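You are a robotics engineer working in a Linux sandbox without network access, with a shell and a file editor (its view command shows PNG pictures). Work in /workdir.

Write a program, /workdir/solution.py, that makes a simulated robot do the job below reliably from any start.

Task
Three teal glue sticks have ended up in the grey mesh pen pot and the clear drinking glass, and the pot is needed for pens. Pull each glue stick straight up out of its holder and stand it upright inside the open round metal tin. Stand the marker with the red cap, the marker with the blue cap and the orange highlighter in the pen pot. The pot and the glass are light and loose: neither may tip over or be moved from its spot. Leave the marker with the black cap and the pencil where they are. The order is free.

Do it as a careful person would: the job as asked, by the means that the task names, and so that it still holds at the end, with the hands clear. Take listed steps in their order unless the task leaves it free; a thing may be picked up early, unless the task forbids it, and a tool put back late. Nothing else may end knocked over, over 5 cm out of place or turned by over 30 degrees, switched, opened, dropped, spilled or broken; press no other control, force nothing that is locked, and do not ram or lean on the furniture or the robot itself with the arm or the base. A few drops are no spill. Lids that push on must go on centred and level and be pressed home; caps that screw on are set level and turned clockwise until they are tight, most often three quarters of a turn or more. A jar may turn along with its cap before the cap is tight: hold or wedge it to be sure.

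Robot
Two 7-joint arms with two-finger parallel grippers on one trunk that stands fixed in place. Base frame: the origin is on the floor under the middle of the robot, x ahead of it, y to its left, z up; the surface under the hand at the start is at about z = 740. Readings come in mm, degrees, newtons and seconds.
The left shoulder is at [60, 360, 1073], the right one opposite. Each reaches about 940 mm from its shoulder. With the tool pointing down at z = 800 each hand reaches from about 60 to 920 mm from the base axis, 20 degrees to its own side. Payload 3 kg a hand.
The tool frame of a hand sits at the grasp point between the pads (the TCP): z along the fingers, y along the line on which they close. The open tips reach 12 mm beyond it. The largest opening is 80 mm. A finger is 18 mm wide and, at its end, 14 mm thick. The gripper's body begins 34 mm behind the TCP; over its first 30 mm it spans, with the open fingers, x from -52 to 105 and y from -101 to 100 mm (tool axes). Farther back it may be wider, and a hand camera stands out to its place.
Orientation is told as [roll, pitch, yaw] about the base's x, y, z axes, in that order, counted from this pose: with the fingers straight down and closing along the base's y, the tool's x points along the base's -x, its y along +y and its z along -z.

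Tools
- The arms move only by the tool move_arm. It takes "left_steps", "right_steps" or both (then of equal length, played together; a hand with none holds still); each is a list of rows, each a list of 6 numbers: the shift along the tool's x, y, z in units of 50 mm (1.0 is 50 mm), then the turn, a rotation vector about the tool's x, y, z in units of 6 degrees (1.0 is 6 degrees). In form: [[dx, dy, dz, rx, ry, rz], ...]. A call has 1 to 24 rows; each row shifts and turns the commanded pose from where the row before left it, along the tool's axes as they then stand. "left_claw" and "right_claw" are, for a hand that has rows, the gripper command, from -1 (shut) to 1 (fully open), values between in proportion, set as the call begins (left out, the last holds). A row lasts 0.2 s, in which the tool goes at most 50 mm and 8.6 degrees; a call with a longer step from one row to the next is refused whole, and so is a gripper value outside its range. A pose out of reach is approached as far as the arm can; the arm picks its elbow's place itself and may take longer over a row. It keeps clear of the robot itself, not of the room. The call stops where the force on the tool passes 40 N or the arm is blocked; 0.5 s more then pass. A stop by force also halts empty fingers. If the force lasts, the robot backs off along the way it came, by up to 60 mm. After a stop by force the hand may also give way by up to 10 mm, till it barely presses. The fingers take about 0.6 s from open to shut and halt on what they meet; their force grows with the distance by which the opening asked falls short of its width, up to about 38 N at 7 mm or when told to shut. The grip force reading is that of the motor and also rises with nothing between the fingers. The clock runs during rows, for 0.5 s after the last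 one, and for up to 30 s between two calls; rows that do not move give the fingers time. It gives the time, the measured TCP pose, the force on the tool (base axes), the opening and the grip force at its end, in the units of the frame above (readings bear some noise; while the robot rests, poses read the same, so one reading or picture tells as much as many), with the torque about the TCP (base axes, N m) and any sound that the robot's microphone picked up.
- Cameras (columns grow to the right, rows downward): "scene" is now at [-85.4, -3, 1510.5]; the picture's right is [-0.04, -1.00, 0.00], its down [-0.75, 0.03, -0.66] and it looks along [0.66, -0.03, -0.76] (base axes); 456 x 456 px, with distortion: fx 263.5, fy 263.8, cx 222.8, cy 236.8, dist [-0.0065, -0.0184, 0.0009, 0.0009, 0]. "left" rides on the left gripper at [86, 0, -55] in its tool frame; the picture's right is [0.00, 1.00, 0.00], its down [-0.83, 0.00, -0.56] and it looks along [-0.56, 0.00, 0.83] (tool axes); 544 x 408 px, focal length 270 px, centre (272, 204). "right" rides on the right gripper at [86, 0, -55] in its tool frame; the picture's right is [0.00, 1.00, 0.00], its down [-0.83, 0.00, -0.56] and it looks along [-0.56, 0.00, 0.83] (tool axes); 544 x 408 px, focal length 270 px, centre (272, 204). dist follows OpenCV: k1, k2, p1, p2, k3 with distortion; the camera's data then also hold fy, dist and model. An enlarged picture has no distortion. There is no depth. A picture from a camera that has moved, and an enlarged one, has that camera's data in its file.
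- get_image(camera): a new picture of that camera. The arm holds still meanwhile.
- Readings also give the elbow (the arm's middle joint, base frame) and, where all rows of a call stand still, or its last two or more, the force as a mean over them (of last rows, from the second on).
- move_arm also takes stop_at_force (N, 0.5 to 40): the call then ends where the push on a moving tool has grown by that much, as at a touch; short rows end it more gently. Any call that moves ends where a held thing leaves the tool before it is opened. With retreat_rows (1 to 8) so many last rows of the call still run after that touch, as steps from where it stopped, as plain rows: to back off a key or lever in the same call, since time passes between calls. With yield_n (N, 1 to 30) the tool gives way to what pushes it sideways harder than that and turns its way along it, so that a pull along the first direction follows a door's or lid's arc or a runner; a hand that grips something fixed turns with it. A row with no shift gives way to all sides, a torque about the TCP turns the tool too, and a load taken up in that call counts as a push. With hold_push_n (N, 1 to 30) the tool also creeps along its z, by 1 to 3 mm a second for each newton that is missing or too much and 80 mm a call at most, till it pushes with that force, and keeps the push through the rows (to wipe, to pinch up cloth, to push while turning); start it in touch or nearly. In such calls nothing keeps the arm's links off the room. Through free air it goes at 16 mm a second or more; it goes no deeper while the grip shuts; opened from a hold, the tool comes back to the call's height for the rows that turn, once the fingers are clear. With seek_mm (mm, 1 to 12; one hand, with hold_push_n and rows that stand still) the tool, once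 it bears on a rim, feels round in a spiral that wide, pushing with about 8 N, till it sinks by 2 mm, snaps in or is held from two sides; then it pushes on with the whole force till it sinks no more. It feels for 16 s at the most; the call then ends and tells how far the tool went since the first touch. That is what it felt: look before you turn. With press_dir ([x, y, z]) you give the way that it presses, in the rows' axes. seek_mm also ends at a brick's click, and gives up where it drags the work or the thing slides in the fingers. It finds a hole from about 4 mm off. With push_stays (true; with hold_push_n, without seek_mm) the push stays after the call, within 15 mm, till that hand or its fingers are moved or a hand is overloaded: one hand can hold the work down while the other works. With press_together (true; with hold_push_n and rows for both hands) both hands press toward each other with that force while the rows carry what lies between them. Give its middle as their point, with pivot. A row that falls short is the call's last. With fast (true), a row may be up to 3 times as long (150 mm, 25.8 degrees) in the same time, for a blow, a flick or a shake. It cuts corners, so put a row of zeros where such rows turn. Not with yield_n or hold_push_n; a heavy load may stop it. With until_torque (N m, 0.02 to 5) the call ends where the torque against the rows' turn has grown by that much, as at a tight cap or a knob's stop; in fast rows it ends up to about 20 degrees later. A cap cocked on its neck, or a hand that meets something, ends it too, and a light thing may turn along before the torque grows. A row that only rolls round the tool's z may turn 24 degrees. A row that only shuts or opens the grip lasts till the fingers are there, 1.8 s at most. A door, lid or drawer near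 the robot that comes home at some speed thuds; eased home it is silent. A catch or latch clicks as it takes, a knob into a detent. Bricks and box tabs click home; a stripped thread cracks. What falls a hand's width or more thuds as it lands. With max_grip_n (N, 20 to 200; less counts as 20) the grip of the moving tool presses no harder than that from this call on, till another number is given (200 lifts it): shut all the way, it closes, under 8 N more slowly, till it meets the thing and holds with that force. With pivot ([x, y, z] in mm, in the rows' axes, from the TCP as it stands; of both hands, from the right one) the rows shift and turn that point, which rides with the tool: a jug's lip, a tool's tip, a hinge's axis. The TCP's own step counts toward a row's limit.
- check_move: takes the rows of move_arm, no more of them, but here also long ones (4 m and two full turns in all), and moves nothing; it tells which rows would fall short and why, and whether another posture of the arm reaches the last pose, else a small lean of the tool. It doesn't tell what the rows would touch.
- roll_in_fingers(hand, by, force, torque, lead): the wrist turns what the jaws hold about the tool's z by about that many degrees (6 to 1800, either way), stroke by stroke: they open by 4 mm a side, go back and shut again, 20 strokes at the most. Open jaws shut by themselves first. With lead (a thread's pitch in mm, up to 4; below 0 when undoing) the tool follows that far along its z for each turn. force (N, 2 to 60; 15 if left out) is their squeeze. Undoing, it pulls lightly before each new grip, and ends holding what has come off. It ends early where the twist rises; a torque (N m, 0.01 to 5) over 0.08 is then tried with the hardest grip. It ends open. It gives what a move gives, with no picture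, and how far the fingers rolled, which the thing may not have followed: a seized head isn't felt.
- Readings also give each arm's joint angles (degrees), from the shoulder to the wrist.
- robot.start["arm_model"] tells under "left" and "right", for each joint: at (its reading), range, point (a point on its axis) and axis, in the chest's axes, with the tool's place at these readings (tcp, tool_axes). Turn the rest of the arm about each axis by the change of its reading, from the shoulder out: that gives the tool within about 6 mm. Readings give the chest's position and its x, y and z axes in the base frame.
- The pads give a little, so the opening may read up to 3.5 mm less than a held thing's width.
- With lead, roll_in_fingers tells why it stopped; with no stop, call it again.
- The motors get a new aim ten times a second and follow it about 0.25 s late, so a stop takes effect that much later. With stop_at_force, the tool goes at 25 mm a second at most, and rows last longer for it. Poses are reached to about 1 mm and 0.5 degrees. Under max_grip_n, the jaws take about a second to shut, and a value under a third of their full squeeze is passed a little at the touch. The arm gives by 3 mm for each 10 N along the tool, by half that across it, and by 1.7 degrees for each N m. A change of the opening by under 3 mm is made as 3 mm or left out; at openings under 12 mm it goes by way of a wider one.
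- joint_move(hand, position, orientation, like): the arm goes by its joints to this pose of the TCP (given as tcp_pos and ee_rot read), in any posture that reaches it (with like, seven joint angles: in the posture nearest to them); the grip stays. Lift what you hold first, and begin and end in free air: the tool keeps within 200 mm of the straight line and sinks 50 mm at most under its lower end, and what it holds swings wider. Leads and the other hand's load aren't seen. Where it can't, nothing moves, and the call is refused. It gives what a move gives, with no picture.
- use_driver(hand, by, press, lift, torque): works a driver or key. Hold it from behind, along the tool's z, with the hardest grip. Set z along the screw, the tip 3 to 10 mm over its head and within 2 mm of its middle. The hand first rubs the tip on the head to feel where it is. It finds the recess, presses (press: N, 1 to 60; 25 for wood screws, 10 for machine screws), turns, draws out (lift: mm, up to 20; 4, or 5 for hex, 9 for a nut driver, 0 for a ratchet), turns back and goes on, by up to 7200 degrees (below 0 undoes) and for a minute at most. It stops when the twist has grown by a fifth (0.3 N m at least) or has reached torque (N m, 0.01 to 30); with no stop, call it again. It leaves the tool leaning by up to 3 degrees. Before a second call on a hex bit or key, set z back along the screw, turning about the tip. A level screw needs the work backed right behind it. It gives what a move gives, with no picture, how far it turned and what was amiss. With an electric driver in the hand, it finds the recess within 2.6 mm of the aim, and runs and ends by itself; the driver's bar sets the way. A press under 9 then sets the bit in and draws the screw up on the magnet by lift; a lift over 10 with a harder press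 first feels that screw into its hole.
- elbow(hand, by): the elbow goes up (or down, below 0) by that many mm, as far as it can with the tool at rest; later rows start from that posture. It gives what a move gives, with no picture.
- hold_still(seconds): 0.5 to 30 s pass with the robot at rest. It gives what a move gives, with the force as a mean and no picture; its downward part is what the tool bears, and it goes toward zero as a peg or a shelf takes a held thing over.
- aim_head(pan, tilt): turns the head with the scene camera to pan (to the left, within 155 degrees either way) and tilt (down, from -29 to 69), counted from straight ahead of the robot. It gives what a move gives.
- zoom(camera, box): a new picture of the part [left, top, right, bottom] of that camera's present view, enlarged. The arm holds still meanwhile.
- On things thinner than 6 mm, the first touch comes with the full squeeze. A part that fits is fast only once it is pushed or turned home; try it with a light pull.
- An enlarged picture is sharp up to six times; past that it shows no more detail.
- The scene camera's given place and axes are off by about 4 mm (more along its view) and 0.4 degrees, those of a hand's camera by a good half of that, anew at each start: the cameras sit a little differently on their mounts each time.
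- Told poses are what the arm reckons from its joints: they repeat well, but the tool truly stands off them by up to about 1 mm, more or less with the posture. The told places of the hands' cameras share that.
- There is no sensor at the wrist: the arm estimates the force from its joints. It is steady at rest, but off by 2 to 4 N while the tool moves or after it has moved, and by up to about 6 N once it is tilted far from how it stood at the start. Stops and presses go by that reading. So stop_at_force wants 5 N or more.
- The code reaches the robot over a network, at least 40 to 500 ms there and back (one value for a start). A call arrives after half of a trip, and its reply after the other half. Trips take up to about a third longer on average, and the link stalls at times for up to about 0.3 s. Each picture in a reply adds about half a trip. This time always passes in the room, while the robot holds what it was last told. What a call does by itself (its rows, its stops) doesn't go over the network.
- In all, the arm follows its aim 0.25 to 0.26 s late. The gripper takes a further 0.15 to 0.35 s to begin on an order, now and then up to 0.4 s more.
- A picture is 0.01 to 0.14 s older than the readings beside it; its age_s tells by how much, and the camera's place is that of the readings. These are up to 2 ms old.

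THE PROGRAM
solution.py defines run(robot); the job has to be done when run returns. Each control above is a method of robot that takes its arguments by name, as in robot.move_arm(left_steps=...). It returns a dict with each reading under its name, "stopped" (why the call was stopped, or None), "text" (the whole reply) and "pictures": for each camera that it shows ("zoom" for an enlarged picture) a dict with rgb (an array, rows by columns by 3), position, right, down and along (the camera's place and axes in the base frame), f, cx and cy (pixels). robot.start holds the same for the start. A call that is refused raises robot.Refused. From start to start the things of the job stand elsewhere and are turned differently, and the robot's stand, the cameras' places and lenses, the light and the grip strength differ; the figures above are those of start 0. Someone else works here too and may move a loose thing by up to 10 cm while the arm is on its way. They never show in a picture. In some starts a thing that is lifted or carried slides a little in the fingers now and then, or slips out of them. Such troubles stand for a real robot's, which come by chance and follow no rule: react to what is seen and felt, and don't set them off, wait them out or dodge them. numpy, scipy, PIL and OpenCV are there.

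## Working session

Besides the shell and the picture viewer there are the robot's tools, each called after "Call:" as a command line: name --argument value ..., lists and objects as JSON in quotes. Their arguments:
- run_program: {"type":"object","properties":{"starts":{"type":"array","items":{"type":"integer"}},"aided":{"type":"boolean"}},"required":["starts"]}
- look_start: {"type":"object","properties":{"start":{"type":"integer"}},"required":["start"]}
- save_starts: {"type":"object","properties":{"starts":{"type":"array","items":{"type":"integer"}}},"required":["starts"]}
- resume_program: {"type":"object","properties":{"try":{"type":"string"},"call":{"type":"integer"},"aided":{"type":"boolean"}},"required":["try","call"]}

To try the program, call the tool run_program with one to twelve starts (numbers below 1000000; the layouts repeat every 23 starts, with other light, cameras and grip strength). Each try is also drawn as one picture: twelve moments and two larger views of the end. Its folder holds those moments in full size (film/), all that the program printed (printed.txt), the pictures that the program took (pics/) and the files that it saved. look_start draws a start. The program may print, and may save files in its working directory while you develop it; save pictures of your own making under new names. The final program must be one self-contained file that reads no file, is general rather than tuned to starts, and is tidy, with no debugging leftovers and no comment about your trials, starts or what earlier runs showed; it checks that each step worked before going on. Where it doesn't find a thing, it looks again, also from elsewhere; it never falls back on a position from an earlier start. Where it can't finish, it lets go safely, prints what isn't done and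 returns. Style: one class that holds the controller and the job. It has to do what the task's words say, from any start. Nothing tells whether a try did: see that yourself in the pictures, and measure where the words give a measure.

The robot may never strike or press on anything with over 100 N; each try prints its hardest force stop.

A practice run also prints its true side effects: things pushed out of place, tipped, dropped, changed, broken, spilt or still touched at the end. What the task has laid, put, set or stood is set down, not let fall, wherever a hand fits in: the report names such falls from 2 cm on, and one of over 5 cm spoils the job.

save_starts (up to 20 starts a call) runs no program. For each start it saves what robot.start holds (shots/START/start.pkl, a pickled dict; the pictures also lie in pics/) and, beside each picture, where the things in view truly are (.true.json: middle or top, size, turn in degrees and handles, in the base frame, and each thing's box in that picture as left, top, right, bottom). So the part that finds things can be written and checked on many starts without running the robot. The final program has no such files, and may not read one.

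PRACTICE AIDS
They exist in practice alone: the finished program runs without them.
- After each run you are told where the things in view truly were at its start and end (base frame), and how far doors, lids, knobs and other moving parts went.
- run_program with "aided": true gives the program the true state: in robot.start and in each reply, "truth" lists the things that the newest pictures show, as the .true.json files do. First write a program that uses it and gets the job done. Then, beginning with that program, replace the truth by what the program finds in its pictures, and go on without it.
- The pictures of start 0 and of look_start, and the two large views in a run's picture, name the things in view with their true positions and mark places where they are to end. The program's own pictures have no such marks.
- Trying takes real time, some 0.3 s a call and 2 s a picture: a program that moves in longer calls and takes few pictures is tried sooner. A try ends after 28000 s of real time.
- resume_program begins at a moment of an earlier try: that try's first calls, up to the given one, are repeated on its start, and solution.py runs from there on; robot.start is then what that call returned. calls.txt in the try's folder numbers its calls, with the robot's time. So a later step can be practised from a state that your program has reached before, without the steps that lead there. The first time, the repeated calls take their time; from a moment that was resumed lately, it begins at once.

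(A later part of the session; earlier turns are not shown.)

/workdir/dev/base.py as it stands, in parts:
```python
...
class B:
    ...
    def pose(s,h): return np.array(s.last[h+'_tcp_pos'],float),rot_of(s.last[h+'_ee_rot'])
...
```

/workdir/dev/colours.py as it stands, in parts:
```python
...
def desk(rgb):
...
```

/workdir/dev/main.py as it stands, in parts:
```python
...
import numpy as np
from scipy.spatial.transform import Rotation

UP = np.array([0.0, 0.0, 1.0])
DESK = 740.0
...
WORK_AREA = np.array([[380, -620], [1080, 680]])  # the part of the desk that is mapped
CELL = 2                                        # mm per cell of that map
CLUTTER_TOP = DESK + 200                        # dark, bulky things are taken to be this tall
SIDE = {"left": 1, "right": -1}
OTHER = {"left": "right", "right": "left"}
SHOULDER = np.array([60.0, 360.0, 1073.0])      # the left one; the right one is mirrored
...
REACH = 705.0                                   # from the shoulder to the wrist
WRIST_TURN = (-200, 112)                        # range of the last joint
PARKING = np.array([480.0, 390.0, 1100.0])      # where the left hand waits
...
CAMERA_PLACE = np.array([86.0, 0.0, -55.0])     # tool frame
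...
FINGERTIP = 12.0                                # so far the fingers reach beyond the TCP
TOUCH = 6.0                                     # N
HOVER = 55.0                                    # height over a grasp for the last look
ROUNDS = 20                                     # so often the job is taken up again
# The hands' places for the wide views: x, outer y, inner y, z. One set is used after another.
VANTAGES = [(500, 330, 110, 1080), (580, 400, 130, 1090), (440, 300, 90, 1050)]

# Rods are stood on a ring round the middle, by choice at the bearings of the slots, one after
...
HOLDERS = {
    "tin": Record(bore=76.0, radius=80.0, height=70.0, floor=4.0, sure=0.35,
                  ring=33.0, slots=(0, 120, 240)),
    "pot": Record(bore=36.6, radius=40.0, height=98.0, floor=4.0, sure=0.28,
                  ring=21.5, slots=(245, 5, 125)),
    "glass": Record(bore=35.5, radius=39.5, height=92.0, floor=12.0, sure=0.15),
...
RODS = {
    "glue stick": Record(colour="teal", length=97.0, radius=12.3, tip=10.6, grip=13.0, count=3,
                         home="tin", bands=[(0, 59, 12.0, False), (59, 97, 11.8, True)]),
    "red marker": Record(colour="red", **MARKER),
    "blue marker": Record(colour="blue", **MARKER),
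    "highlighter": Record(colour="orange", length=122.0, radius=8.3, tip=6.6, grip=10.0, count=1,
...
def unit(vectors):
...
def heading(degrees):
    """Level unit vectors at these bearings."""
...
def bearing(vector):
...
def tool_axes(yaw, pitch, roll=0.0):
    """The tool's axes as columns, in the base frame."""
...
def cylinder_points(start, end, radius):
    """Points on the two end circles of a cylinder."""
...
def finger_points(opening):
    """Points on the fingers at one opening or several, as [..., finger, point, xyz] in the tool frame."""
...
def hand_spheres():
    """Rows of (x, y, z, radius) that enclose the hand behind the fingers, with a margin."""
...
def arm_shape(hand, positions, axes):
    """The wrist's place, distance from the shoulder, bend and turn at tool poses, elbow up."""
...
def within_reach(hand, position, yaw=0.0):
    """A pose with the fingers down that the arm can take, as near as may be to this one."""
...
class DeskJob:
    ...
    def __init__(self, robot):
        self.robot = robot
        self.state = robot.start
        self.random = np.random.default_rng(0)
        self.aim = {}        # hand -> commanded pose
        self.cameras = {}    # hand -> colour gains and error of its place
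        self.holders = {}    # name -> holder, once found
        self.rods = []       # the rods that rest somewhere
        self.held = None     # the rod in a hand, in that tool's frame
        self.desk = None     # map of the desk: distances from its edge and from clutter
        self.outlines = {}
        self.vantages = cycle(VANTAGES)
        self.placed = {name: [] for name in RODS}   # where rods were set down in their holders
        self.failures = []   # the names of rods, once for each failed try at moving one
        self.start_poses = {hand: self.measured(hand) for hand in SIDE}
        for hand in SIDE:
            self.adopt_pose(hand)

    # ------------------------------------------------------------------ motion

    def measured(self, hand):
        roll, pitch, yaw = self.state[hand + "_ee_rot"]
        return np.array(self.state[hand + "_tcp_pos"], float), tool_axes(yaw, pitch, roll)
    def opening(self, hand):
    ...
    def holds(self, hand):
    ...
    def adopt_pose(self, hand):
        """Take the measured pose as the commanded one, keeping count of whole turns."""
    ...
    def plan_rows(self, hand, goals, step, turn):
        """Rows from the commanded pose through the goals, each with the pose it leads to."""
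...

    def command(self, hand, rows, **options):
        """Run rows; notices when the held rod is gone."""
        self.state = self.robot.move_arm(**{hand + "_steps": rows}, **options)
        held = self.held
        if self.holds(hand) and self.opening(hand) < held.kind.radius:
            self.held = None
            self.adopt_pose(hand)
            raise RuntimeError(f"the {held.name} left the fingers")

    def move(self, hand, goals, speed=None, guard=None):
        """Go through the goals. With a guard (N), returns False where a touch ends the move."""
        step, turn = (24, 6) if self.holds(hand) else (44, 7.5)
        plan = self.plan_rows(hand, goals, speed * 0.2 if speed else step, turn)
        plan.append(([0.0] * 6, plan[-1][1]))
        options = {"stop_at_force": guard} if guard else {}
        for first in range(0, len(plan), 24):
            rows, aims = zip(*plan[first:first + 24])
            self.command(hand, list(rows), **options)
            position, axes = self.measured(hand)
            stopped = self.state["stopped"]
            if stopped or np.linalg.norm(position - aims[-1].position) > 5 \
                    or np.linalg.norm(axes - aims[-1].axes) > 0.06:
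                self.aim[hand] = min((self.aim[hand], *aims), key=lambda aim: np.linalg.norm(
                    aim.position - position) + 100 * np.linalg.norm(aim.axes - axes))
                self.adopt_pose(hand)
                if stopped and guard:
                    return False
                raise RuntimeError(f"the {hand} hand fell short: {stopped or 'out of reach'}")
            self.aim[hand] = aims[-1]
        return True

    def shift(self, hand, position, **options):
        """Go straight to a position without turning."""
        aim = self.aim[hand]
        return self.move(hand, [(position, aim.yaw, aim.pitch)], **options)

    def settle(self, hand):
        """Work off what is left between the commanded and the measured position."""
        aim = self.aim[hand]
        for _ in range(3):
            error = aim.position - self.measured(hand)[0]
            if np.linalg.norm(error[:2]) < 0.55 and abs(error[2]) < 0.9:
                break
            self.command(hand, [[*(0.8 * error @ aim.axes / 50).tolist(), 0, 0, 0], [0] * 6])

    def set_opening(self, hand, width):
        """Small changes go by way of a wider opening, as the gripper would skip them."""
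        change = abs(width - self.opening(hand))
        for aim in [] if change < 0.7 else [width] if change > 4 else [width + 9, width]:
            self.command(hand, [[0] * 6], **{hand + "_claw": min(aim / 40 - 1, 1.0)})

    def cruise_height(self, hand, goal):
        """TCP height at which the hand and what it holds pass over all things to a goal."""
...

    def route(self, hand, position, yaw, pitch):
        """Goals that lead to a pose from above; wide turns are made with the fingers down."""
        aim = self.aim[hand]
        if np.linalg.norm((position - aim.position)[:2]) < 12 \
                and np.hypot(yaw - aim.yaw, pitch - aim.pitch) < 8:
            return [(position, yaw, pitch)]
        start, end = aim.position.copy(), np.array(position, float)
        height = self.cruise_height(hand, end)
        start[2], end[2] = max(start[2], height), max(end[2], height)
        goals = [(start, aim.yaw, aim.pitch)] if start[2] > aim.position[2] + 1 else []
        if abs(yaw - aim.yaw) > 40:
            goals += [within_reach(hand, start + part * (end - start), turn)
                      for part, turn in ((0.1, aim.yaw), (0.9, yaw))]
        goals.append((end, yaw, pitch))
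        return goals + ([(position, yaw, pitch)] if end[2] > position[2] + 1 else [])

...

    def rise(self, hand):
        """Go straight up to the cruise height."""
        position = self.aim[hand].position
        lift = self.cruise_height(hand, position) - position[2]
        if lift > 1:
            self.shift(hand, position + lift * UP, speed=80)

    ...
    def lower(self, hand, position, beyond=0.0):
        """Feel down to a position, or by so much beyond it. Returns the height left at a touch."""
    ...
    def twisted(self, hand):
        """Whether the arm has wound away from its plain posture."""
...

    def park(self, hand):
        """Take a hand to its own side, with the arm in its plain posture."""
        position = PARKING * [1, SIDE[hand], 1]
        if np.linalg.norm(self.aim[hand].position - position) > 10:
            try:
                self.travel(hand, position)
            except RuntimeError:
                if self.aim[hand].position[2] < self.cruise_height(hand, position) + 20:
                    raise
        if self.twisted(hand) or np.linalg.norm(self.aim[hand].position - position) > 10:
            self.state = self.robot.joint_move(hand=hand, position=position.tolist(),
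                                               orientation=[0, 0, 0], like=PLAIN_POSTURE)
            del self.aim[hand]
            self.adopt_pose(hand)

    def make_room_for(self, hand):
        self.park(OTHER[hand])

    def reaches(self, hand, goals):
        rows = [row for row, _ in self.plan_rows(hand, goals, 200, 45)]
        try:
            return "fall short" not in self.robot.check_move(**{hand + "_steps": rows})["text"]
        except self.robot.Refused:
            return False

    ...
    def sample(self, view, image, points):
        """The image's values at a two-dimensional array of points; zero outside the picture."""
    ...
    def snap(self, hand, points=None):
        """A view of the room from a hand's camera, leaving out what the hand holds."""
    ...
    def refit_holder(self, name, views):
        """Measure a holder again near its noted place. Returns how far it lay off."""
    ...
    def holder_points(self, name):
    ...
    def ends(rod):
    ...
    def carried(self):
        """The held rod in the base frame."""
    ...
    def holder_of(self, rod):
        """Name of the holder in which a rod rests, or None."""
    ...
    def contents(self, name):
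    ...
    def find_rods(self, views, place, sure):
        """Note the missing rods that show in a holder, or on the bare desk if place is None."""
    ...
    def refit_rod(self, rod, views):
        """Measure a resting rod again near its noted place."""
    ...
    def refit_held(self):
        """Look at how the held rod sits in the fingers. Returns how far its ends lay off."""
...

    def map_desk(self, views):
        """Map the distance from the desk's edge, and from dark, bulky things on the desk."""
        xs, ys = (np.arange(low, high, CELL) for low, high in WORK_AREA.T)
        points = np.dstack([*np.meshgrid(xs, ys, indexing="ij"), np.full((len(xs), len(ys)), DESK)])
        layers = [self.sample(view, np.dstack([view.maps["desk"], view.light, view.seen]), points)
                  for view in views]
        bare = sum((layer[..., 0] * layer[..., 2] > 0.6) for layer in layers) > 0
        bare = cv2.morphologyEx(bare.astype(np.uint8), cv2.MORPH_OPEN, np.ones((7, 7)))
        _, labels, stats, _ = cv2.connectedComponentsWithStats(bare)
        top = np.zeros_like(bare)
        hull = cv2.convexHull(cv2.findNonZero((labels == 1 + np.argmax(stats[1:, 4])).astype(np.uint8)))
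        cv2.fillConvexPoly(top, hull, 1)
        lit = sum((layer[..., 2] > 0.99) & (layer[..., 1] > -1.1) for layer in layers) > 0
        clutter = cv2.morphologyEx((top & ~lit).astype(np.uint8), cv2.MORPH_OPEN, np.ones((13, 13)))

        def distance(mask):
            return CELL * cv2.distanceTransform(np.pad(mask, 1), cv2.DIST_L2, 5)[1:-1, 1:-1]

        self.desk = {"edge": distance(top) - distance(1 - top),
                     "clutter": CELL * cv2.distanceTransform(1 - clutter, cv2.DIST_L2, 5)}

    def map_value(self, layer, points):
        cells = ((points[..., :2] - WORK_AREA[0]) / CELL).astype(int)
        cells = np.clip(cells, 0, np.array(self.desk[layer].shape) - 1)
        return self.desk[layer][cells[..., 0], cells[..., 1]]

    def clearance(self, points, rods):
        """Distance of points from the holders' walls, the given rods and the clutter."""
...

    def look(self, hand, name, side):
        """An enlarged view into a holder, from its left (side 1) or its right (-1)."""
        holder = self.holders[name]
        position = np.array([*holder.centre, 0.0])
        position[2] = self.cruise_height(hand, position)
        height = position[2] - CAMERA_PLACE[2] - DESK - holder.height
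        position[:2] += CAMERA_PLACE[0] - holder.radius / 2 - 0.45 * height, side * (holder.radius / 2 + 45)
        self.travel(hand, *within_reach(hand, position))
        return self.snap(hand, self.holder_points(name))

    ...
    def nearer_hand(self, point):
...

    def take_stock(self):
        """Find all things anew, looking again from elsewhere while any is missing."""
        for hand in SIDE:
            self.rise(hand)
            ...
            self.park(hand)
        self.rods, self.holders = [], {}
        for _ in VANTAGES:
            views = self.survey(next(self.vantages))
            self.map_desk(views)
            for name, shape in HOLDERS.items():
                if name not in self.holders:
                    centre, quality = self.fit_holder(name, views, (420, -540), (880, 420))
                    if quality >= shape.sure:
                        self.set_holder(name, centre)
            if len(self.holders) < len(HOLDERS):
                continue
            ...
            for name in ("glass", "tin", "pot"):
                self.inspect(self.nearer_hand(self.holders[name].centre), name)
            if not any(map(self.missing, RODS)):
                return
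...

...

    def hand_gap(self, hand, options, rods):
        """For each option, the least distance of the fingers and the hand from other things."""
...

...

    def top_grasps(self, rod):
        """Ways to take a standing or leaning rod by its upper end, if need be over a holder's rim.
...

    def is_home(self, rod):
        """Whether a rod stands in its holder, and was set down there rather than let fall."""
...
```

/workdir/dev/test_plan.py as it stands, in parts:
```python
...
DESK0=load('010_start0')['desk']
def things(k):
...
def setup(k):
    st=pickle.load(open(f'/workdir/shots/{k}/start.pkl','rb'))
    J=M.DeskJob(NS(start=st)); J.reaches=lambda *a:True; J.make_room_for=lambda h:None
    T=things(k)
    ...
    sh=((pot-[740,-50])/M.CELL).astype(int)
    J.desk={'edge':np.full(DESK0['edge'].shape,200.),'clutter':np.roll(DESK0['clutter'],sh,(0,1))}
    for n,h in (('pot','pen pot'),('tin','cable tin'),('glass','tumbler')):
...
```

```bash
cd /workdir/dev; cp main.py main_017.py; python3 - <<'E'
s=open('main.py').read()
def rep(a,b):
    global s
    assert s.count(a)==1,(s.count(a),a)
    s=s.replace(a,b)
def between(a,b,new):
    global s
    i=s.index(a); j=s.index(b,i); s=s[:i]+new+s[j:]

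rep('''ROUNDS = 20                                     # so often the job is taken up again
# The hands' places for the wide views: x, outer y, inner y, z. One set is used after another.
VANTAGES = [(500, 330, 110, 1080), (580, 400, 130, 1090), (440, 300, 90, 1050)]
''','''HEADROOM = 30.0                                 # a carried rod passes things by so much
ROUNDS = 30                                     # so often the job is taken up again
# The hands' places for the wide views: x, outer y, inner y, z. One set is used after another.
VANTAGES = [(500, 330, 110, 1080), (580, 400, 130, 1090), (440, 300, 90, 1050)]
# Pairs of directions in which to look into a holder; later ones show what the first one hides.
LOOKS = [(-55, 55), (0, 75), (-80, -25)]
''')

between('    def command(self','    def shift(self','''    def command(self, hand, rows, **options):
        """Run rows; notices when the held rod is gone."""
        self.state = self.robot.move_arm(**{hand + "_steps": rows}, **options)
        held = self.held
        if held and self.opening(held.hand) < held.kind.radius:
            self.held = None
            self.adopt_pose(hand)
            raise RuntimeError(f"the {held.name} left the fingers")

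    def miss(self, hand, aim):
        """How far the hand is from a pose, counting a turn by the way of a point 70 mm off."""
        position, axes = self.measured(hand)
        return np.linalg.norm(aim.position - position) + 50 * np.linalg.norm(aim.axes - axes)

    def move(self, hand, goals, speed=None, guard=None):
        """Go through the goals. With a guard (N), returns False where a touch ends the move."""
        step, turn = (24, 6) if self.holds(hand) else (44, 7.5)
        plan = self.plan_rows(hand, goals, speed * 0.2 if speed else step, turn)
        plan.append(([0.0] * 6, plan[-1][1]))
        options = {"stop_at_force": guard} if guard else {}
        for first in range(0, len(plan), 24):
            rows, aims = zip(*plan[first:first + 24])
            self.command(hand, list(rows), **options)
            stopped = self.state["stopped"]
            if stopped or self.miss(hand, aims[-1]) > 11:
                self.aim[hand] = min((self.aim[hand], *aims), key=lambda aim: self.miss(hand, aim))
                self.adopt_pose(hand)
                if stopped and guard:
                    return False
                raise RuntimeError(f"the {hand} hand fell short: {stopped or 'out of reach'}")
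            self.aim[hand] = aims[-1]
            if self.miss(hand, aims[-1]) > 4 and not guard:
                self.correct(hand, 1)
        return True

''')
between('    def settle(self','    def set_opening','''    def correct(self, hand, turn):
        """Work off most of the way from the measured to the commanded position, and so much of the turn."""
        aim, (position, axes) = self.aim[hand], self.measured(hand)
        shift = 0.8 * (aim.position - position) @ axes
        twist = turn * Rotation.from_matrix(axes.T @ aim.axes).as_rotvec(degrees=True)
        self.command(hand, [[*(shift / 50).tolist(), *np.clip(twist / 6, -0.8, 0.8).tolist()], [0] * 6])

    def settle(self, hand):
        """Bring the hand to its commanded position as exactly as may be."""
        for _ in range(3):
            error = self.aim[hand].position - self.measured(hand)[0]
            if np.linalg.norm(error[:2]) < 0.55 and abs(error[2]) < 0.9:
                break
            self.correct(hand, 0)

''')
between('    def route(self','    def rise(self','''    def carry_heights(self, hand, poses):
        """For poses (x, y, yaw, pitch), the heights above which the hand and its rod are in the clear."""
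        rod = np.column_stack([np.linspace(*self.ends(self.held), 10), np.full(10, self.held.kind.radius)])
        heights = np.arange(DESK, CLUTTER_TOP + 170, 10)
        positions = np.array([(x, y, z) for x, y in poses[:, :2] for z in heights])
        axes = np.repeat(tool_axes(*poses[:, 2:].T), len(heights), 0)
        tight = self.body_gap(hand, positions, axes, np.vstack([hand_spheres(), rod]), self.rods) < HEADROOM
        tight |= (arm_shape(hand, positions, axes).bend < 25) & (positions[:, 2] < CLUTTER_TOP)
        return (tight.reshape(len(poses), -1) * heights).max(1) + 10

    def lowered(self, hand, goals, last):
        """The way through these goals to the height last, but no higher than the held rod must go."""
        corners = np.array([(*position[:2], yaw, pitch) for position, yaw, pitch in goals])
        poses = [corners[0]]
        for start, end in zip(corners, corners[1:]):
            count = np.linalg.norm((end - start).reshape(2, 2), axis=1) / [24, 6]
            poses += list(np.linspace(start, end, int(np.ceil(count.max())) + 1)[1:])
        floor = self.carry_heights(hand, np.array(poses))
        floor = maximum_filter1d(floor, 3)
        floor[[0, -1]] = np.maximum(floor[[0, -1]], [self.aim[hand].position[2], last])
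        heights = np.minimum(np.maximum.accumulate(floor), np.maximum.accumulate(floor[::-1])[::-1])
        return [(np.array([x, y, z]), yaw, pitch) for (x, y, yaw, pitch), z in zip(poses, heights)]

    def route(self, hand, position, yaw, pitch):
        """Goals that lead to a pose from above; wide turns are made with the fingers down.

        A rod is first taken away from the desk's edge, and is carried low if all things are known.
        """
        aim = self.aim[hand]
        if np.linalg.norm((position - aim.position)[:2]) < 12 \\
                and np.hypot(yaw - aim.yaw, pitch - aim.pitch) < 8:
            return [(position, yaw, pitch)]
        start, end = aim.position.copy(), np.array(position, float)
        height = self.cruise_height(hand, end)
        start[2], end[2] = max(start[2], height), max(end[2], height)
        goals = [(start, aim.yaw, aim.pitch)]
        low = self.holds(hand) and not any(map(self.missing, RODS))
        if low:
            ahead = start + np.arange(0, 130, 10)[:, None] * heading(0)
            start = ahead[np.argmax(np.minimum(self.map_value("edge", ahead), 120))]
            goals.append((start, aim.yaw, aim.pitch))
        if abs(yaw - aim.yaw) > 40:
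            goals += [within_reach(hand, start + part * (end - start), turn)
                      for part, turn in ((0.1, aim.yaw), (0.8, yaw))]
        goals.append((end, yaw, pitch))
        return (self.lowered(hand, goals, position[2]) if low else goals) + [(position, yaw, pitch)]

    def travel(self, hand, position, yaw=0.0, pitch=0.0):
        self.move(hand, self.route(hand, np.array(position, float), yaw, pitch))

''')
rep('''from scipy.spatial.transform import Rotation
''','''from scipy.ndimage import maximum_filter1d
from scipy.spatial.transform import Rotation
''')
rep('''    def make_room_for(self, hand):
        self.park(OTHER[hand])
''','''    def make_room_for(self, hand):
        if not self.parked(OTHER[hand]):
            self.park(OTHER[hand])
''')
rep('''    def park(self, hand):
        """Take a hand to its own side, with the arm in its plain posture."""
        position = PARKING * [1, SIDE[hand], 1]
        if np.linalg.norm(self.aim[hand].position - position) > 10:
''','''    def parked(self, hand):
        return np.linalg.norm(self.aim[hand].position - PARKING * [1, SIDE[hand], 1]) < 10

    def park(self, hand):
        """Take a hand to its own side, with the arm in its plain posture."""
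        position = PARKING * [1, SIDE[hand], 1]
        if not self.parked(hand):
''')
rep('''        if self.twisted(hand) or np.linalg.norm(self.aim[hand].position - position) > 10:
''','''        if self.twisted(hand) or not self.parked(hand):
''')

# map
between('    def map_desk(self','    def map_value','''    def map_desk(self, views):
        """Map the distance from the desk's edge, and from clutter: all that never showed light."""
        xs, ys = (np.arange(low, high, CELL) for low, high in WORK_AREA.T)
        points = np.dstack([*np.meshgrid(xs, ys, indexing="ij"), np.full((len(xs), len(ys)), DESK)])
        bare, lit = (self.desk["bare"], self.desk["lit"]) if self.desk else (False, False)
        for view in views:
            layer = self.sample(view, np.dstack([view.maps["desk"], view.light, view.seen]), points)
            bare = bare | (layer[..., 0] * layer[..., 2] > 0.6)
            lit = lit | ((layer[..., 2] > 0.99) & (layer[..., 1] > -1.1))
        patches = cv2.morphologyEx(bare.astype(np.uint8), cv2.MORPH_OPEN, np.ones((7, 7)))
        _, labels, stats, _ = cv2.connectedComponentsWithStats(patches)
        top = np.zeros_like(patches)
        hull = cv2.convexHull(cv2.findNonZero((labels == 1 + np.argmax(stats[1:, 4])).astype(np.uint8)))
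        cv2.fillConvexPoly(top, hull, 1)
        top = np.maximum.accumulate(top)      # the desk goes on behind what stands on it
        clutter = cv2.morphologyEx((top & ~lit).astype(np.uint8), cv2.MORPH_OPEN, np.ones((13, 13)))

        def distance(mask):
            return CELL * cv2.distanceTransform(np.pad(mask, 1), cv2.DIST_L2, 5)[1:-1, 1:-1]

        self.desk = {"bare": bare, "lit": lit, "edge": distance(top) - distance(1 - top),
                     "clutter": CELL * cv2.distanceTransform(1 - clutter, cv2.DIST_L2, 5)}

''')

# looking
between('    def look(self','    def take_stock','''    def look(self, hand, name, direction):
        """An enlarged view down into a holder, along this bearing."""
        holder, yaw = self.holders[name], direction / 2
        position = np.array([*holder.centre, 0.0])
        position[2] = self.cruise_height(hand, position)
        height = position[2] - CAMERA_PLACE[2] - DESK - holder.height
        position += CAMERA_PLACE[0] * heading(yaw) - (holder.radius / 2 + 0.53 * height) * heading(direction)
        self.travel(hand, *within_reach(hand, position, yaw))
        return self.snap(hand, self.holder_points(name))

    def nearest_first(self, hand, name, directions):
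        """Directions for looks into a holder, beginning on the side where the hand is."""
        return sorted(directions, reverse=bool(self.aim[hand].position[1] < self.holders[name].centre[1]))

    def inspect(self, hand, name, directions):
        """Look into a holder from two sides, and note its place and the missing rods that are in it."""
        self.make_room_for(hand)
        views = [self.look(hand, name, direction) for direction in self.nearest_first(hand, name, directions)]
        self.refit_holder(name, views)
        self.find_rods(views, name, 0.28)

''')
rep('''        for hand in SIDE:
            self.rise(hand)
        for hand in filter(self.twisted, SIDE):
            self.park(hand)
        self.rods, self.holders = [], {}
        for _ in VANTAGES:
''','''        self.rods, self.holders = [], {}
        for hand in SIDE:
            self.rise(hand)
            if not self.holds(hand):
                self.set_opening(hand, 80)
        for hand in filter(self.twisted, SIDE):
            self.park(hand)
        for directions in LOOKS:
''')
rep('''                self.inspect(self.nearer_hand(self.holders[name].centre), name)
''','''                self.inspect("left" if self.holders[name].centre[1] > 70 else "right", name, directions)
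''')

# planning
between('    def hand_gap(self','    def top_grasps','''    def body_gap(self, hand, positions, axes, spheres, rods):
        """At each pose, the least distance of the wrist and of spheres in the tool frame from all things."""
        centres = np.concatenate([positions[:, None] + spheres[:, :3] @ axes.transpose(0, 2, 1),
                                  arm_shape(hand, positions, axes).wrist[:, None]], 1)
        gaps = np.minimum(self.clearance(centres, rods), centres[..., 2] - DESK)
        return (gaps - np.append(spheres[:, 3], 65)).min(1)

    def hand_gap(self, hand, options, rods):
        """For each option, the least distance of the fingers and the hand from other things."""
        positions = np.array([option.position for option in options])
        axes = tool_axes(*np.array([(option.yaw, option.pitch) for option in options]).T)
        shut, opened = (positions[:, None] + finger_points(widths).reshape(len(options), -1, 3)
                        @ axes.transpose(0, 2, 1)
                        for widths in np.array([(option.width, option.opening) for option in options]).T)
        gaps = [self.clearance(points, rods).min(1)
                for points in (shut, opened, opened + 12 * UP, opened + 28 * UP)]
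        return np.min(gaps + [self.body_gap(hand, positions, axes, hand_spheres(), rods)], 0)

    @staticmethod
    def within_range(hand, options):
        """The options that this arm can take, from above too, with the cost of its strain added."""
        positions = np.array([option.position for option in options])
        yaws, pitches = np.array([(option.yaw, option.pitch) for option in options]).T
        axes = tool_axes(yaws, pitches)
        arm, raised = (arm_shape(hand, positions + lift * UP, axes) for lift in (0, options[0].hover))
        outward = bearing((arm.wrist - SHOULDER * [1, SIDE[hand], 1]).T)
        low, high = WRIST_TURN
        offset = (SIDE[hand] * (yaws - outward) - low) % 360 + low
        turn = offset + (arm.turn - offset + 180) % 360 - 180
        length, bend = np.maximum(arm.length, raised.length), np.minimum(arm.bend, raised.bend)
        fine = (low < turn) & (turn < high) & (length < REACH) & (bend > 18)
        cost = 0.004 * abs(offset) + 0.001 * length + 0.025 * np.maximum(length - REACH + 50, 0) \\
            + 0.12 * np.maximum(42 - bend, 0) + 0.05 * np.maximum(turn - high + 20, 0)
        return [Record(**{**vars(options[i]), "hand": hand, "cost": options[i].cost + cost[i],
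                          "yaw": outward[i] + SIDE[hand] * offset[i]}) for i in np.flatnonzero(fine)]

    def rate(self, options, hands, rods, enough):
        """The options that these hands can take; each mm that a gap lacks to be enough adds to the cost."""
        rated = []
        for hand in hands if options else ():
            own = self.within_range(hand, options)
            for first in range(0, len(own), 400):
                part = own[first:first + 400]
                for option, gap in zip(part, self.hand_gap(hand, part, rods)):
                    option.gap = min(gap, option.gap)
                    option.cost += max(enough - option.gap, 0)
                    rated += [option] if gap > 0 else []
        return rated

    def best(self, rated):
        """The cheapest option to which the robot finds the way."""
        for _ in range(12):
            if not rated:
                break
            choice = min(rated, key=lambda option: option.cost)
            self.make_room_for(choice.hand)
            goals = self.route(choice.hand, choice.position + choice.hover * UP, choice.yaw, choice.pitch)
            if self.reaches(choice.hand, goals + [(choice.position, choice.yaw, choice.pitch)]):
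                return choice
            rated = [option for option in rated if option.hand != choice.hand
                     or np.hypot(option.yaw - choice.yaw, option.pitch - choice.pitch) > 8]
        return None

''')
open('main.py','w').write(s)
E
grep -n "def top_grasps" main.py; grep -n "def check_move\|check_move" main.py
```

```text
1034:    def top_grasps(self, rod):
384:            return "fall short" not in self.robot.check_move(**{hand + "_steps": rows})["text"]
```

```bash
cd /workdir/dev; python3 - <<'E'
s=open('main.py').read()
def rep(a,b):
    global s
    assert s.count(a)==1,(s.count(a),a)
    s=s.replace(a,b)
def between(a,b,new):
    global s
    i=s.index(a); j=s.index(b,i); s=s[:i]+new+s[j:]
rep('''        rows = [row for row, _ in self.plan_rows(hand, goals, 200, 45)]
''','''        goals = goals[:-3:len(goals) // 12 + 1] + goals[-3:]
        rows = [row for row, _ in self.plan_rows(hand, goals, 250, 60)]
''')
between('    def top_grasps','    def is_home','''    @staticmethod
    def grasp(position, yaw, pitch, radius, gap, cost, style=None, spare=3.0, stroke=None):
        """A way to take a rod, or with a stroke to push it; the fingers may stop short by spare.

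        Grasps of one style hold a rod much alike; those of none only serve to lay it elsewhere.
        """
        return Record(position=position, yaw=yaw, pitch=pitch, width=2 * radius, opening=2 * (radius + gap),
                      gap=gap, cost=cost, style=style, spare=spare, stroke=stroke, hover=HOVER)

    def top_grasps(self, rod):
        """Ways to take a standing or leaning rod by its upper end, if need be over a holder's rim.

        The fingertips reach down the rod by the overlap; it passes their middle by the offset.
        """
        foot, top = sorted(self.ends(rod), key=lambda end: end[2])
        up, place = unit(top - foot), self.holder_of(rod)
        lean, overlaps = np.degrees(np.arccos(min(up[2], 1))), [19, 26]
        if place:
            overlaps.append(np.clip(top[2] - DESK - HOLDERS[place].height - 0.5, 2.4, 22))
        if lean < 3:
            turns = [(yaw, pitch) for yaw in range(0, 360, 15) for pitch in (0, -12)]
        else:
            turns = [(bearing(up) + 90 - 90 * way, way * lean * part)
                     for way in (1, -1) for part in (-0.8, -0.4, 0, 0.5, 1)]
            overlaps += [7, 12, 16, 22, 29, 36]
        for yaw, pitch in turns:
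            axes = tool_axes(yaw, pitch)
            for overlap, offset, gap in product(overlaps, np.linspace(-6.6, 6.6, 7), (2.2, 5)):
                cost = 0.03 * offset ** 2 + 0.05 * abs(pitch) + 0.08 * abs(26 - overlap) \\
                    + 0.4 * max(15 - overlap, 0)
                yield self.grasp(top - (overlap - 3) * up - axes @ [offset, 0, FINGERTIP - 3], yaw, pitch,
                                 rod.kind.radius, gap, cost, ("top", round(up @ axes[:, 0] * 3)),
                                 spare=max(overlap - 1.7, 1.5))

    def side_grasps(self, rod):
        """Ways to take a lying rod: near an end, so that it can be stood up, or else anywhere."""
        kind = rod.kind
        for (end, way), inset, pitch, gap in product(zip(self.ends(rod), (-1, 1)), (kind.grip, 8, 35, 55),
                                                     (30, 22, 0), (3, 6, 12)):
            position, angle = end - inset * way * rod.axis, np.radians(pitch)
            position[2] = max(position[2] - 2, DESK + FINGERTIP * np.cos(angle) + 9 * np.sin(angle) + 1)
            yield self.grasp(position, bearing(way * rod.axis), pitch, kind.radius, gap,
                             0.1 * (30 - pitch) + 0.25 * max(kind.grip - inset, 0),
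                             (way, pitch) if inset <= kind.grip else None)

    def pushes(self, rod, others):
        """Ways to push an end of a lying rod aside, into the open, with the shut fingers."""
        radius, fingers, options = rod.kind.radius, finger_points(0).reshape(-1, 3), []
        for (end, way), side, turn, pitch in product(zip(self.ends(rod), (-1, 1)), (-1, 1),
                                                     range(0, 360, 15), (0, 20, 35)):
            outward, yaw = way * rod.axis, bearing(rod.axis) + turn
            across = side * unit(np.cross(UP, outward))
            points = fingers @ tool_axes(yaw, pitch).T
            lift = 3 - points[:, 2].min()
            tips = points[points[:, 2] + lift < 2 * radius]
            front = tips[np.argmax(tips @ (across - 0.2 * outward))]
            goal = end + PUSH * across
            room = min(self.clearance(goal, others), self.map_value("edge", goal) - 50, 60)
            for inset in (8, 20) if room > 15 else ():
                position = end - inset * outward - (radius + 2.5) * across - front
                position[2] = DESK + lift
                options.append(self.grasp(position, yaw, pitch, 0, 0, 0.1 * (60 - room), stroke=PUSH * across))
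        for part in (0.5, 1) if options else ():
            moved = [Record(**{**vars(option), "position": option.position + part * option.stroke})
                     for option in options]
            for option, gap in zip(options, self.hand_gap("left", moved, others)):
                option.gap = gap if part < 1 else min(gap, option.gap)
        return [option for option in options if option.gap > 0]

    def grip(self, rod, hand, position, axes):
        """A rod as a hand holds it that takes it in this pose."""
        return Record(name=rod.name, kind=rod.kind, hand=hand, width=2 * rod.kind.radius, doubt=0.0,
                      tail=(rod.tail - position) @ axes * [1, 0, 1], axis=unit(rod.axis @ axes * [1, 0, 1]))

    def plan_grasp(self, rod, planned=None):
        """How to take a rod so that it can be set down well, or else how to push it free.

        It is much as already planned, or else the more at random the more tries have failed.
        """
        others = [other for other in self.rods if other is not rod]
        ways = [self.top_grasps(rod)] if abs(rod.axis[2]) > 0.5 else [self.side_grasps(rod), None]
        for options in ways:
            options = list(options or self.pushes(rod, others))
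            rated = self.rate(options, [planned.hand] if planned else SIDE, others, 10)
            outlooks = {}
            for option in sorted(rated, key=lambda option: option.cost):
                if planned:
                    option.cost += 0.1 * np.linalg.norm(option.position - planned.position) \\
                        + 2 * np.linalg.norm(heading(option.yaw) - heading(planned.yaw)) \\
                        + DETOUR * (option.style != planned.style)
                    continue
                key = option.hand, option.style
                if option.style and key not in outlooks:
                    held = self.grip(rod, option.hand, option.position, tool_axes(option.yaw, option.pitch))
                    outlooks[key] = min([DETOUR] + [spot.cost for spot in self.releases(held, rod.kind.home, others)])
                option.cost += outlooks.get(key, DETOUR) \\
                    + 1.5 * max(self.failures.count(rod.name) - 1, 0) * self.random.random()
            if choice := self.best(rated):
                return choice
        return None

    def releases(self, held, place, rods):
        """Rated ways to stand a held rod in a holder, or to put it on the desk if place is None."""
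        kind = held.kind
        top, foot = sorted(self.ends(held), key=np.linalg.norm)
        down = unit(foot - top)
        pitch, point, rest = -np.degrees(np.arctan2(down[0], down[2])), foot, 0.0
        if place:
            if not -80 < pitch < 45 or (place == "tin" and down @ held.axis > 0):
                return []
            holder = self.holders[place]
            middle = np.append(holder.centre, DESK + holder.floor)
            slot = holder.slots[min(sum(self.holder_of(rod) == place for rod in rods), 2)]
            spots = [middle + part * holder.ring * heading(slot + angle)
                     for part, step in ((1, 15), (0.75, 30), (0.5, 45)) for angle in range(0, 360, step)]
            costs = [0.1 * np.linalg.norm(spot - spots[0]) for spot in spots]
            yaws, hover = range(-150, 151, 10), holder.height + 45
            enough = min(holder.bore - holder.ring - kind.radius, 14) + held.doubt
        else:
            if abs(pitch) > 40:
                pitch, point, rest = pitch - 90 * np.sign(pitch), (foot + top) / 2, kind.radius
            spots = [np.array([x, y, DESK + rest])
                     for x, y in product(range(520, 681, 40), range(-440, 441, 40))
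                     if self.map_value("edge", np.array([x, y])) > 90]
            costs = [0.03 * abs(spot[1] - self.holders[kind.home].centre[1]) + 3 * self.random.random()
                     for spot in spots]
            yaws, hover, enough = range(-180, 180, 45), 45, 110
        options = []
        for yaw in yaws:
            axes = tool_axes(yaw, pitch)
            points = np.array(spots)[:, None] + (np.linspace(top, foot, 15) - point) @ axes.T
            gaps = self.clearance(points, rods).min(1) - kind.radius
            ahead = 0 if place else 8 * axes[0] @ held.axis   # a cap that points ahead is easily taken
            options += [Record(position=spot - axes @ point, yaw=yaw, pitch=pitch, gap=gap, place=place,
                               cost=cost - ahead, width=held.width, opening=held.width + 7, hover=hover)
                        for spot, cost, gap in zip(spots, costs, gaps) if gap > -1.5]
        return self.rate(options, [held.hand], rods, enough)

    # ----------------------------------------------------------------- the job

    def approach(self, rod, grasp):
        """Go just above a grasp, and plan it anew from a close look. Returns the new grasp."""
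        hand, place = grasp.hand, self.holder_of(rod)
        aside = [self.look(hand, place, self.nearest_first(hand, place, LOOKS[0])[0])] if place else []
        for _ in range(3):
            planned = grasp
            self.travel(hand, grasp.position + HOVER * UP, grasp.yaw, grasp.pitch)
            view = self.snap(hand, self.holder_points(place) if place else cylinder_points(*self.ends(rod), 35))
            if place and self.refit_holder(place, [view]) > 5:
                raise RuntimeError(f"the {place} has been moved")
            self.refit_rod(rod, [view] + aside)
            grasp = self.plan_grasp(rod, planned)
            if grasp is None:
                raise RuntimeError(f"the {hand} hand cannot get at the {rod.name}")
            if np.linalg.norm(grasp.position - planned.position) < 12 and abs(grasp.yaw - planned.yaw) < 20:
                return grasp
        raise RuntimeError(f"the {rod.name} shows differently at each look")

    def fetch(self, rod, grasp):
        """Take a rod and pull it straight up."""
        hand, grasp = grasp.hand, self.approach(rod, grasp)
        self.set_opening(hand, grasp.opening)
        self.move(hand, [(grasp.position + height * UP, grasp.yaw, grasp.pitch) for height in (HOVER, 32)])
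        if self.lower(hand, grasp.position) > grasp.spare:
            raise RuntimeError(f"the fingers met something on their way to the {rod.name}")
        if grasp.stroke is not None:
            self.shift(hand, grasp.position + grasp.stroke, speed=25, guard=TOUCH + 2)
            raise RuntimeError(f"the {rod.name} was pushed to where it can be taken")
        self.set_opening(hand, 0)
        width = self.opening(hand)
        if not -4 < width - 2 * rod.kind.radius < 3.5:
            self.set_opening(hand, grasp.opening)
            raise RuntimeError(f"the fingers did not close on the {rod.name}")
        self.placed[rod.name] = [self.foot(other) for other in self.rods
                                 if other.name == rod.name and self.is_home(other)]
        self.rods = [other for other in self.rods if other is not rod]
        self.held = self.grip(rod, hand, *self.measured(hand))
        self.held.width = max(width, self.held.width)
        x, y, z = self.aim[hand].position
        clear = self.carry_heights(hand, np.array([[x, y, grasp.yaw, grasp.pitch]]))[0]
        self.shift(hand, np.array([x, y, max(clear, z + HEADROOM)]), speed=80)

    def hover(self, place):
        """Take the held rod over the spot where it is to be set down. Returns that spot."""
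        held = self.held
        for place in dict.fromkeys((place, None)):
            if spot := self.best(self.releases(held, place, self.rods)):
                self.travel(held.hand, spot.position + spot.hover * UP, spot.yaw, spot.pitch)
                return spot
        raise RuntimeError(f"there is no room to put the {held.name} down")

    def put_down(self, place):
        """Set the held rod down in a holder, or on the desk to be taken again in a better way."""
        hand, name = self.held.hand, self.held.name
        self.hover(place)
        for _ in range(3):
            moved = self.refit_held()
            spot = self.hover(place)
            if moved < 12:
                break
        else:
            raise RuntimeError(f"the {name} keeps shifting in the fingers")
        if self.lower(hand, spot.position, beyond=6) > 7:
            self.held.doubt += 4
            raise RuntimeError(f"the {name} met something on its way down")
        rod, self.held = self.carried(), None
        self.rods.append(rod)
        if spot.place:
            self.placed[name].append(self.foot(rod))
        self.set_opening(hand, spot.opening)
        self.rise(hand)
        return spot.place

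    def deliver(self):
        """Bring the held rod to its holder, and see that it stands there."""
        hand, name, home = self.held.hand, self.held.name, self.held.kind.home
        if self.put_down(home) is None:
            raise RuntimeError(f"the {name} was put on the desk for a better grip")
        count = len(self.contents(home))
        self.rods = [rod for rod in self.rods if self.holder_of(rod) != home]
        for directions in LOOKS:
            self.inspect(hand if home == "pot" else self.nearer_hand(home), home, directions)
            if len(self.contents(home)) >= count:
                return
        raise RuntimeError(f"the {name} does not show in the {home}")

''')
rep('''                self.inspect("left" if self.holders[name].centre[1] > 70 else "right", name, directions)
''','''                self.inspect(self.nearer_hand(name), name, directions)
''')
rep('''    def take_stock(self):''','''    def nearer_hand(self, name):
        return "left" if self.holders[name].centre[1] > 70 else "right"

    def take_stock(self):''')
rep('''ROUNDS = 30 ''','''PUSH = 50.0                                     # so far a rod is pushed that cannot be taken
DETOUR = 14.0                                   # cost of laying a rod down to take it anew
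ROUNDS = 30 ''')
open('main.py','w').write(s)
E
python3 -m pyflakes main.py
python3 - <<'E'
s=open('/workdir/dev/test_plan.py').read()
s=s.replace("J.reaches=lambda *a:True;","J.reaches=lambda *a:True; J.plan_release=lambda p:J.best(J.releases(J.held,p,J.rods)); J.route=lambda *a:[];")
s=s.replace("J.desk={'edge':np.full(DESK0['edge'].shape,200.),","J.desk={'edge':np.minimum(np.arange(380,1080,2)[:,None]-(pot[0]-185),200.)+0*DESK0['edge'],")
open('/workdir/dev/test_plan.py','w').write(s)
E
cd /workdir/dev; time python3 test_plan.py > /tmp/plan.txt; tail -1 /tmp/plan.txt; grep -A0 NONE /tmp/plan.txt; grep -A3 "^5 \|^22 \|^0 " /tmp/plan.txt
```

```text
[5.9 5.9 6.4 6.4] [0.9 1.1 1.7 2.3]
   red [598. -21.] az-123: l y-123 p0 gap6.3 c22.5 L583 b35 t-87  ->  NONE lay [680.  68. 753.] l y-90 p0 gap35.5 c82.4 L608 b38 t-65 again l y90 p30 gap12.0 c2.5 L576 b37 t61  ->  l y-80 p-60 gap6.4 c0.9 L635 b44 t-124
--
   red [694. 189.] az151: l y-209 p0 gap12.0 c19.5 L568 b33 t166  ->  NONE lay [692. 240. 753.] l y-0 p0 gap41.7 c69.0 L567 b32 t11 again l y0 p22 gap12.0 c2.9 L680 b75 t8  ->  l y-70 p-68 gap6.4 c0.7 L547 b50 t-146
--
   red [618.  76.] az-176: l y4 p22 gap12.0 c15.5 L630 b63 t21  ->  NONE lay [671. 449. 755.] l y135 p22 gap34.7 c89.2 L521 b21 t74 again l y-45 p30 gap12.0 c1.7 L657 b71 t-32  ->  l y-80 p-60 gap6.4 c0.9 L635 b44 t-124
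0 pot [740. -50.] 3 printer
   red [652.  79.] az-124: l y56 p30 gap12.0 c1.8 L625 b57 t48  ->  l y-80 p-60 gap6.4 c0.9 L636 b44 t-124
   red [710. 292.] az7: l y7 p22 gap12.0 c4.1 L701 b80 t9  ->  l y-80 p-68 gap6.4 c1.4 L649 b52 t-128
   hig [599. 368.] az81: l y81 p30 gap12.0 c3.1 L523 b47 t37  ->  l y-70 p-60 gap5.9 c2.3 L608 b38 t-131
--
5 pot [740. -50.] 3 printer
   red [598. -21.] az-123: l y-123 p0 gap6.3 c22.5 L583 b35 t-87  ->  NONE lay [680.  68. 753.] l y-90 p0 gap35.5 c82.4 L608 b38 t-65 again l y90 p30 gap12.0 c2.5 L576 b37 t61  ->  l y-80 p-60 gap6.4 c0.9 L635 b44 t-124
   hig [612. 170.] az-99: l y-99 p30 gap12.0 c3.1 L563 b51 t-41  ->  l y-90 p-60 gap5.9 c2.2 L671 b56 t-118
   red [663. 367.] az-90: l y90 p30 gap12.0 c1.7 L560 b47 t45  ->  l y-80 p-60 gap6.4 c0.8 L620 b46 t-127
--
22 pot [740. -50.] 3 printer
   red [618.  76.] az-176: l y4 p22 gap12.0 c15.5 L630 b63 t21  ->  NONE lay [671. 449. 755.] l y135 p22 gap34.7 c89.2 L521 b21 t74 again l y-45 p30 gap12.0 c1.7 L657 b71 t-32  ->  l y-80 p-60 gap6.4 c0.9 L635 b44 t-124
   red [689. 169.] az-39: l y-39 p22 gap12.0 c4.1 L700 b79 t-16  ->  l y-80 p-68 gap6.4 c1.4 L649 b52 t-128
   hig [640. 278.] az-22: l y-22 p22 gap12.0 c3.0 L636 b66 t-9  ->  l y-70 p-68 gap6.7 c1.5 L609 b45 t-138
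python3.13: No module named pyflakes

real	0m49.091s
user	0m44.986s
sys	0m3.928s
```

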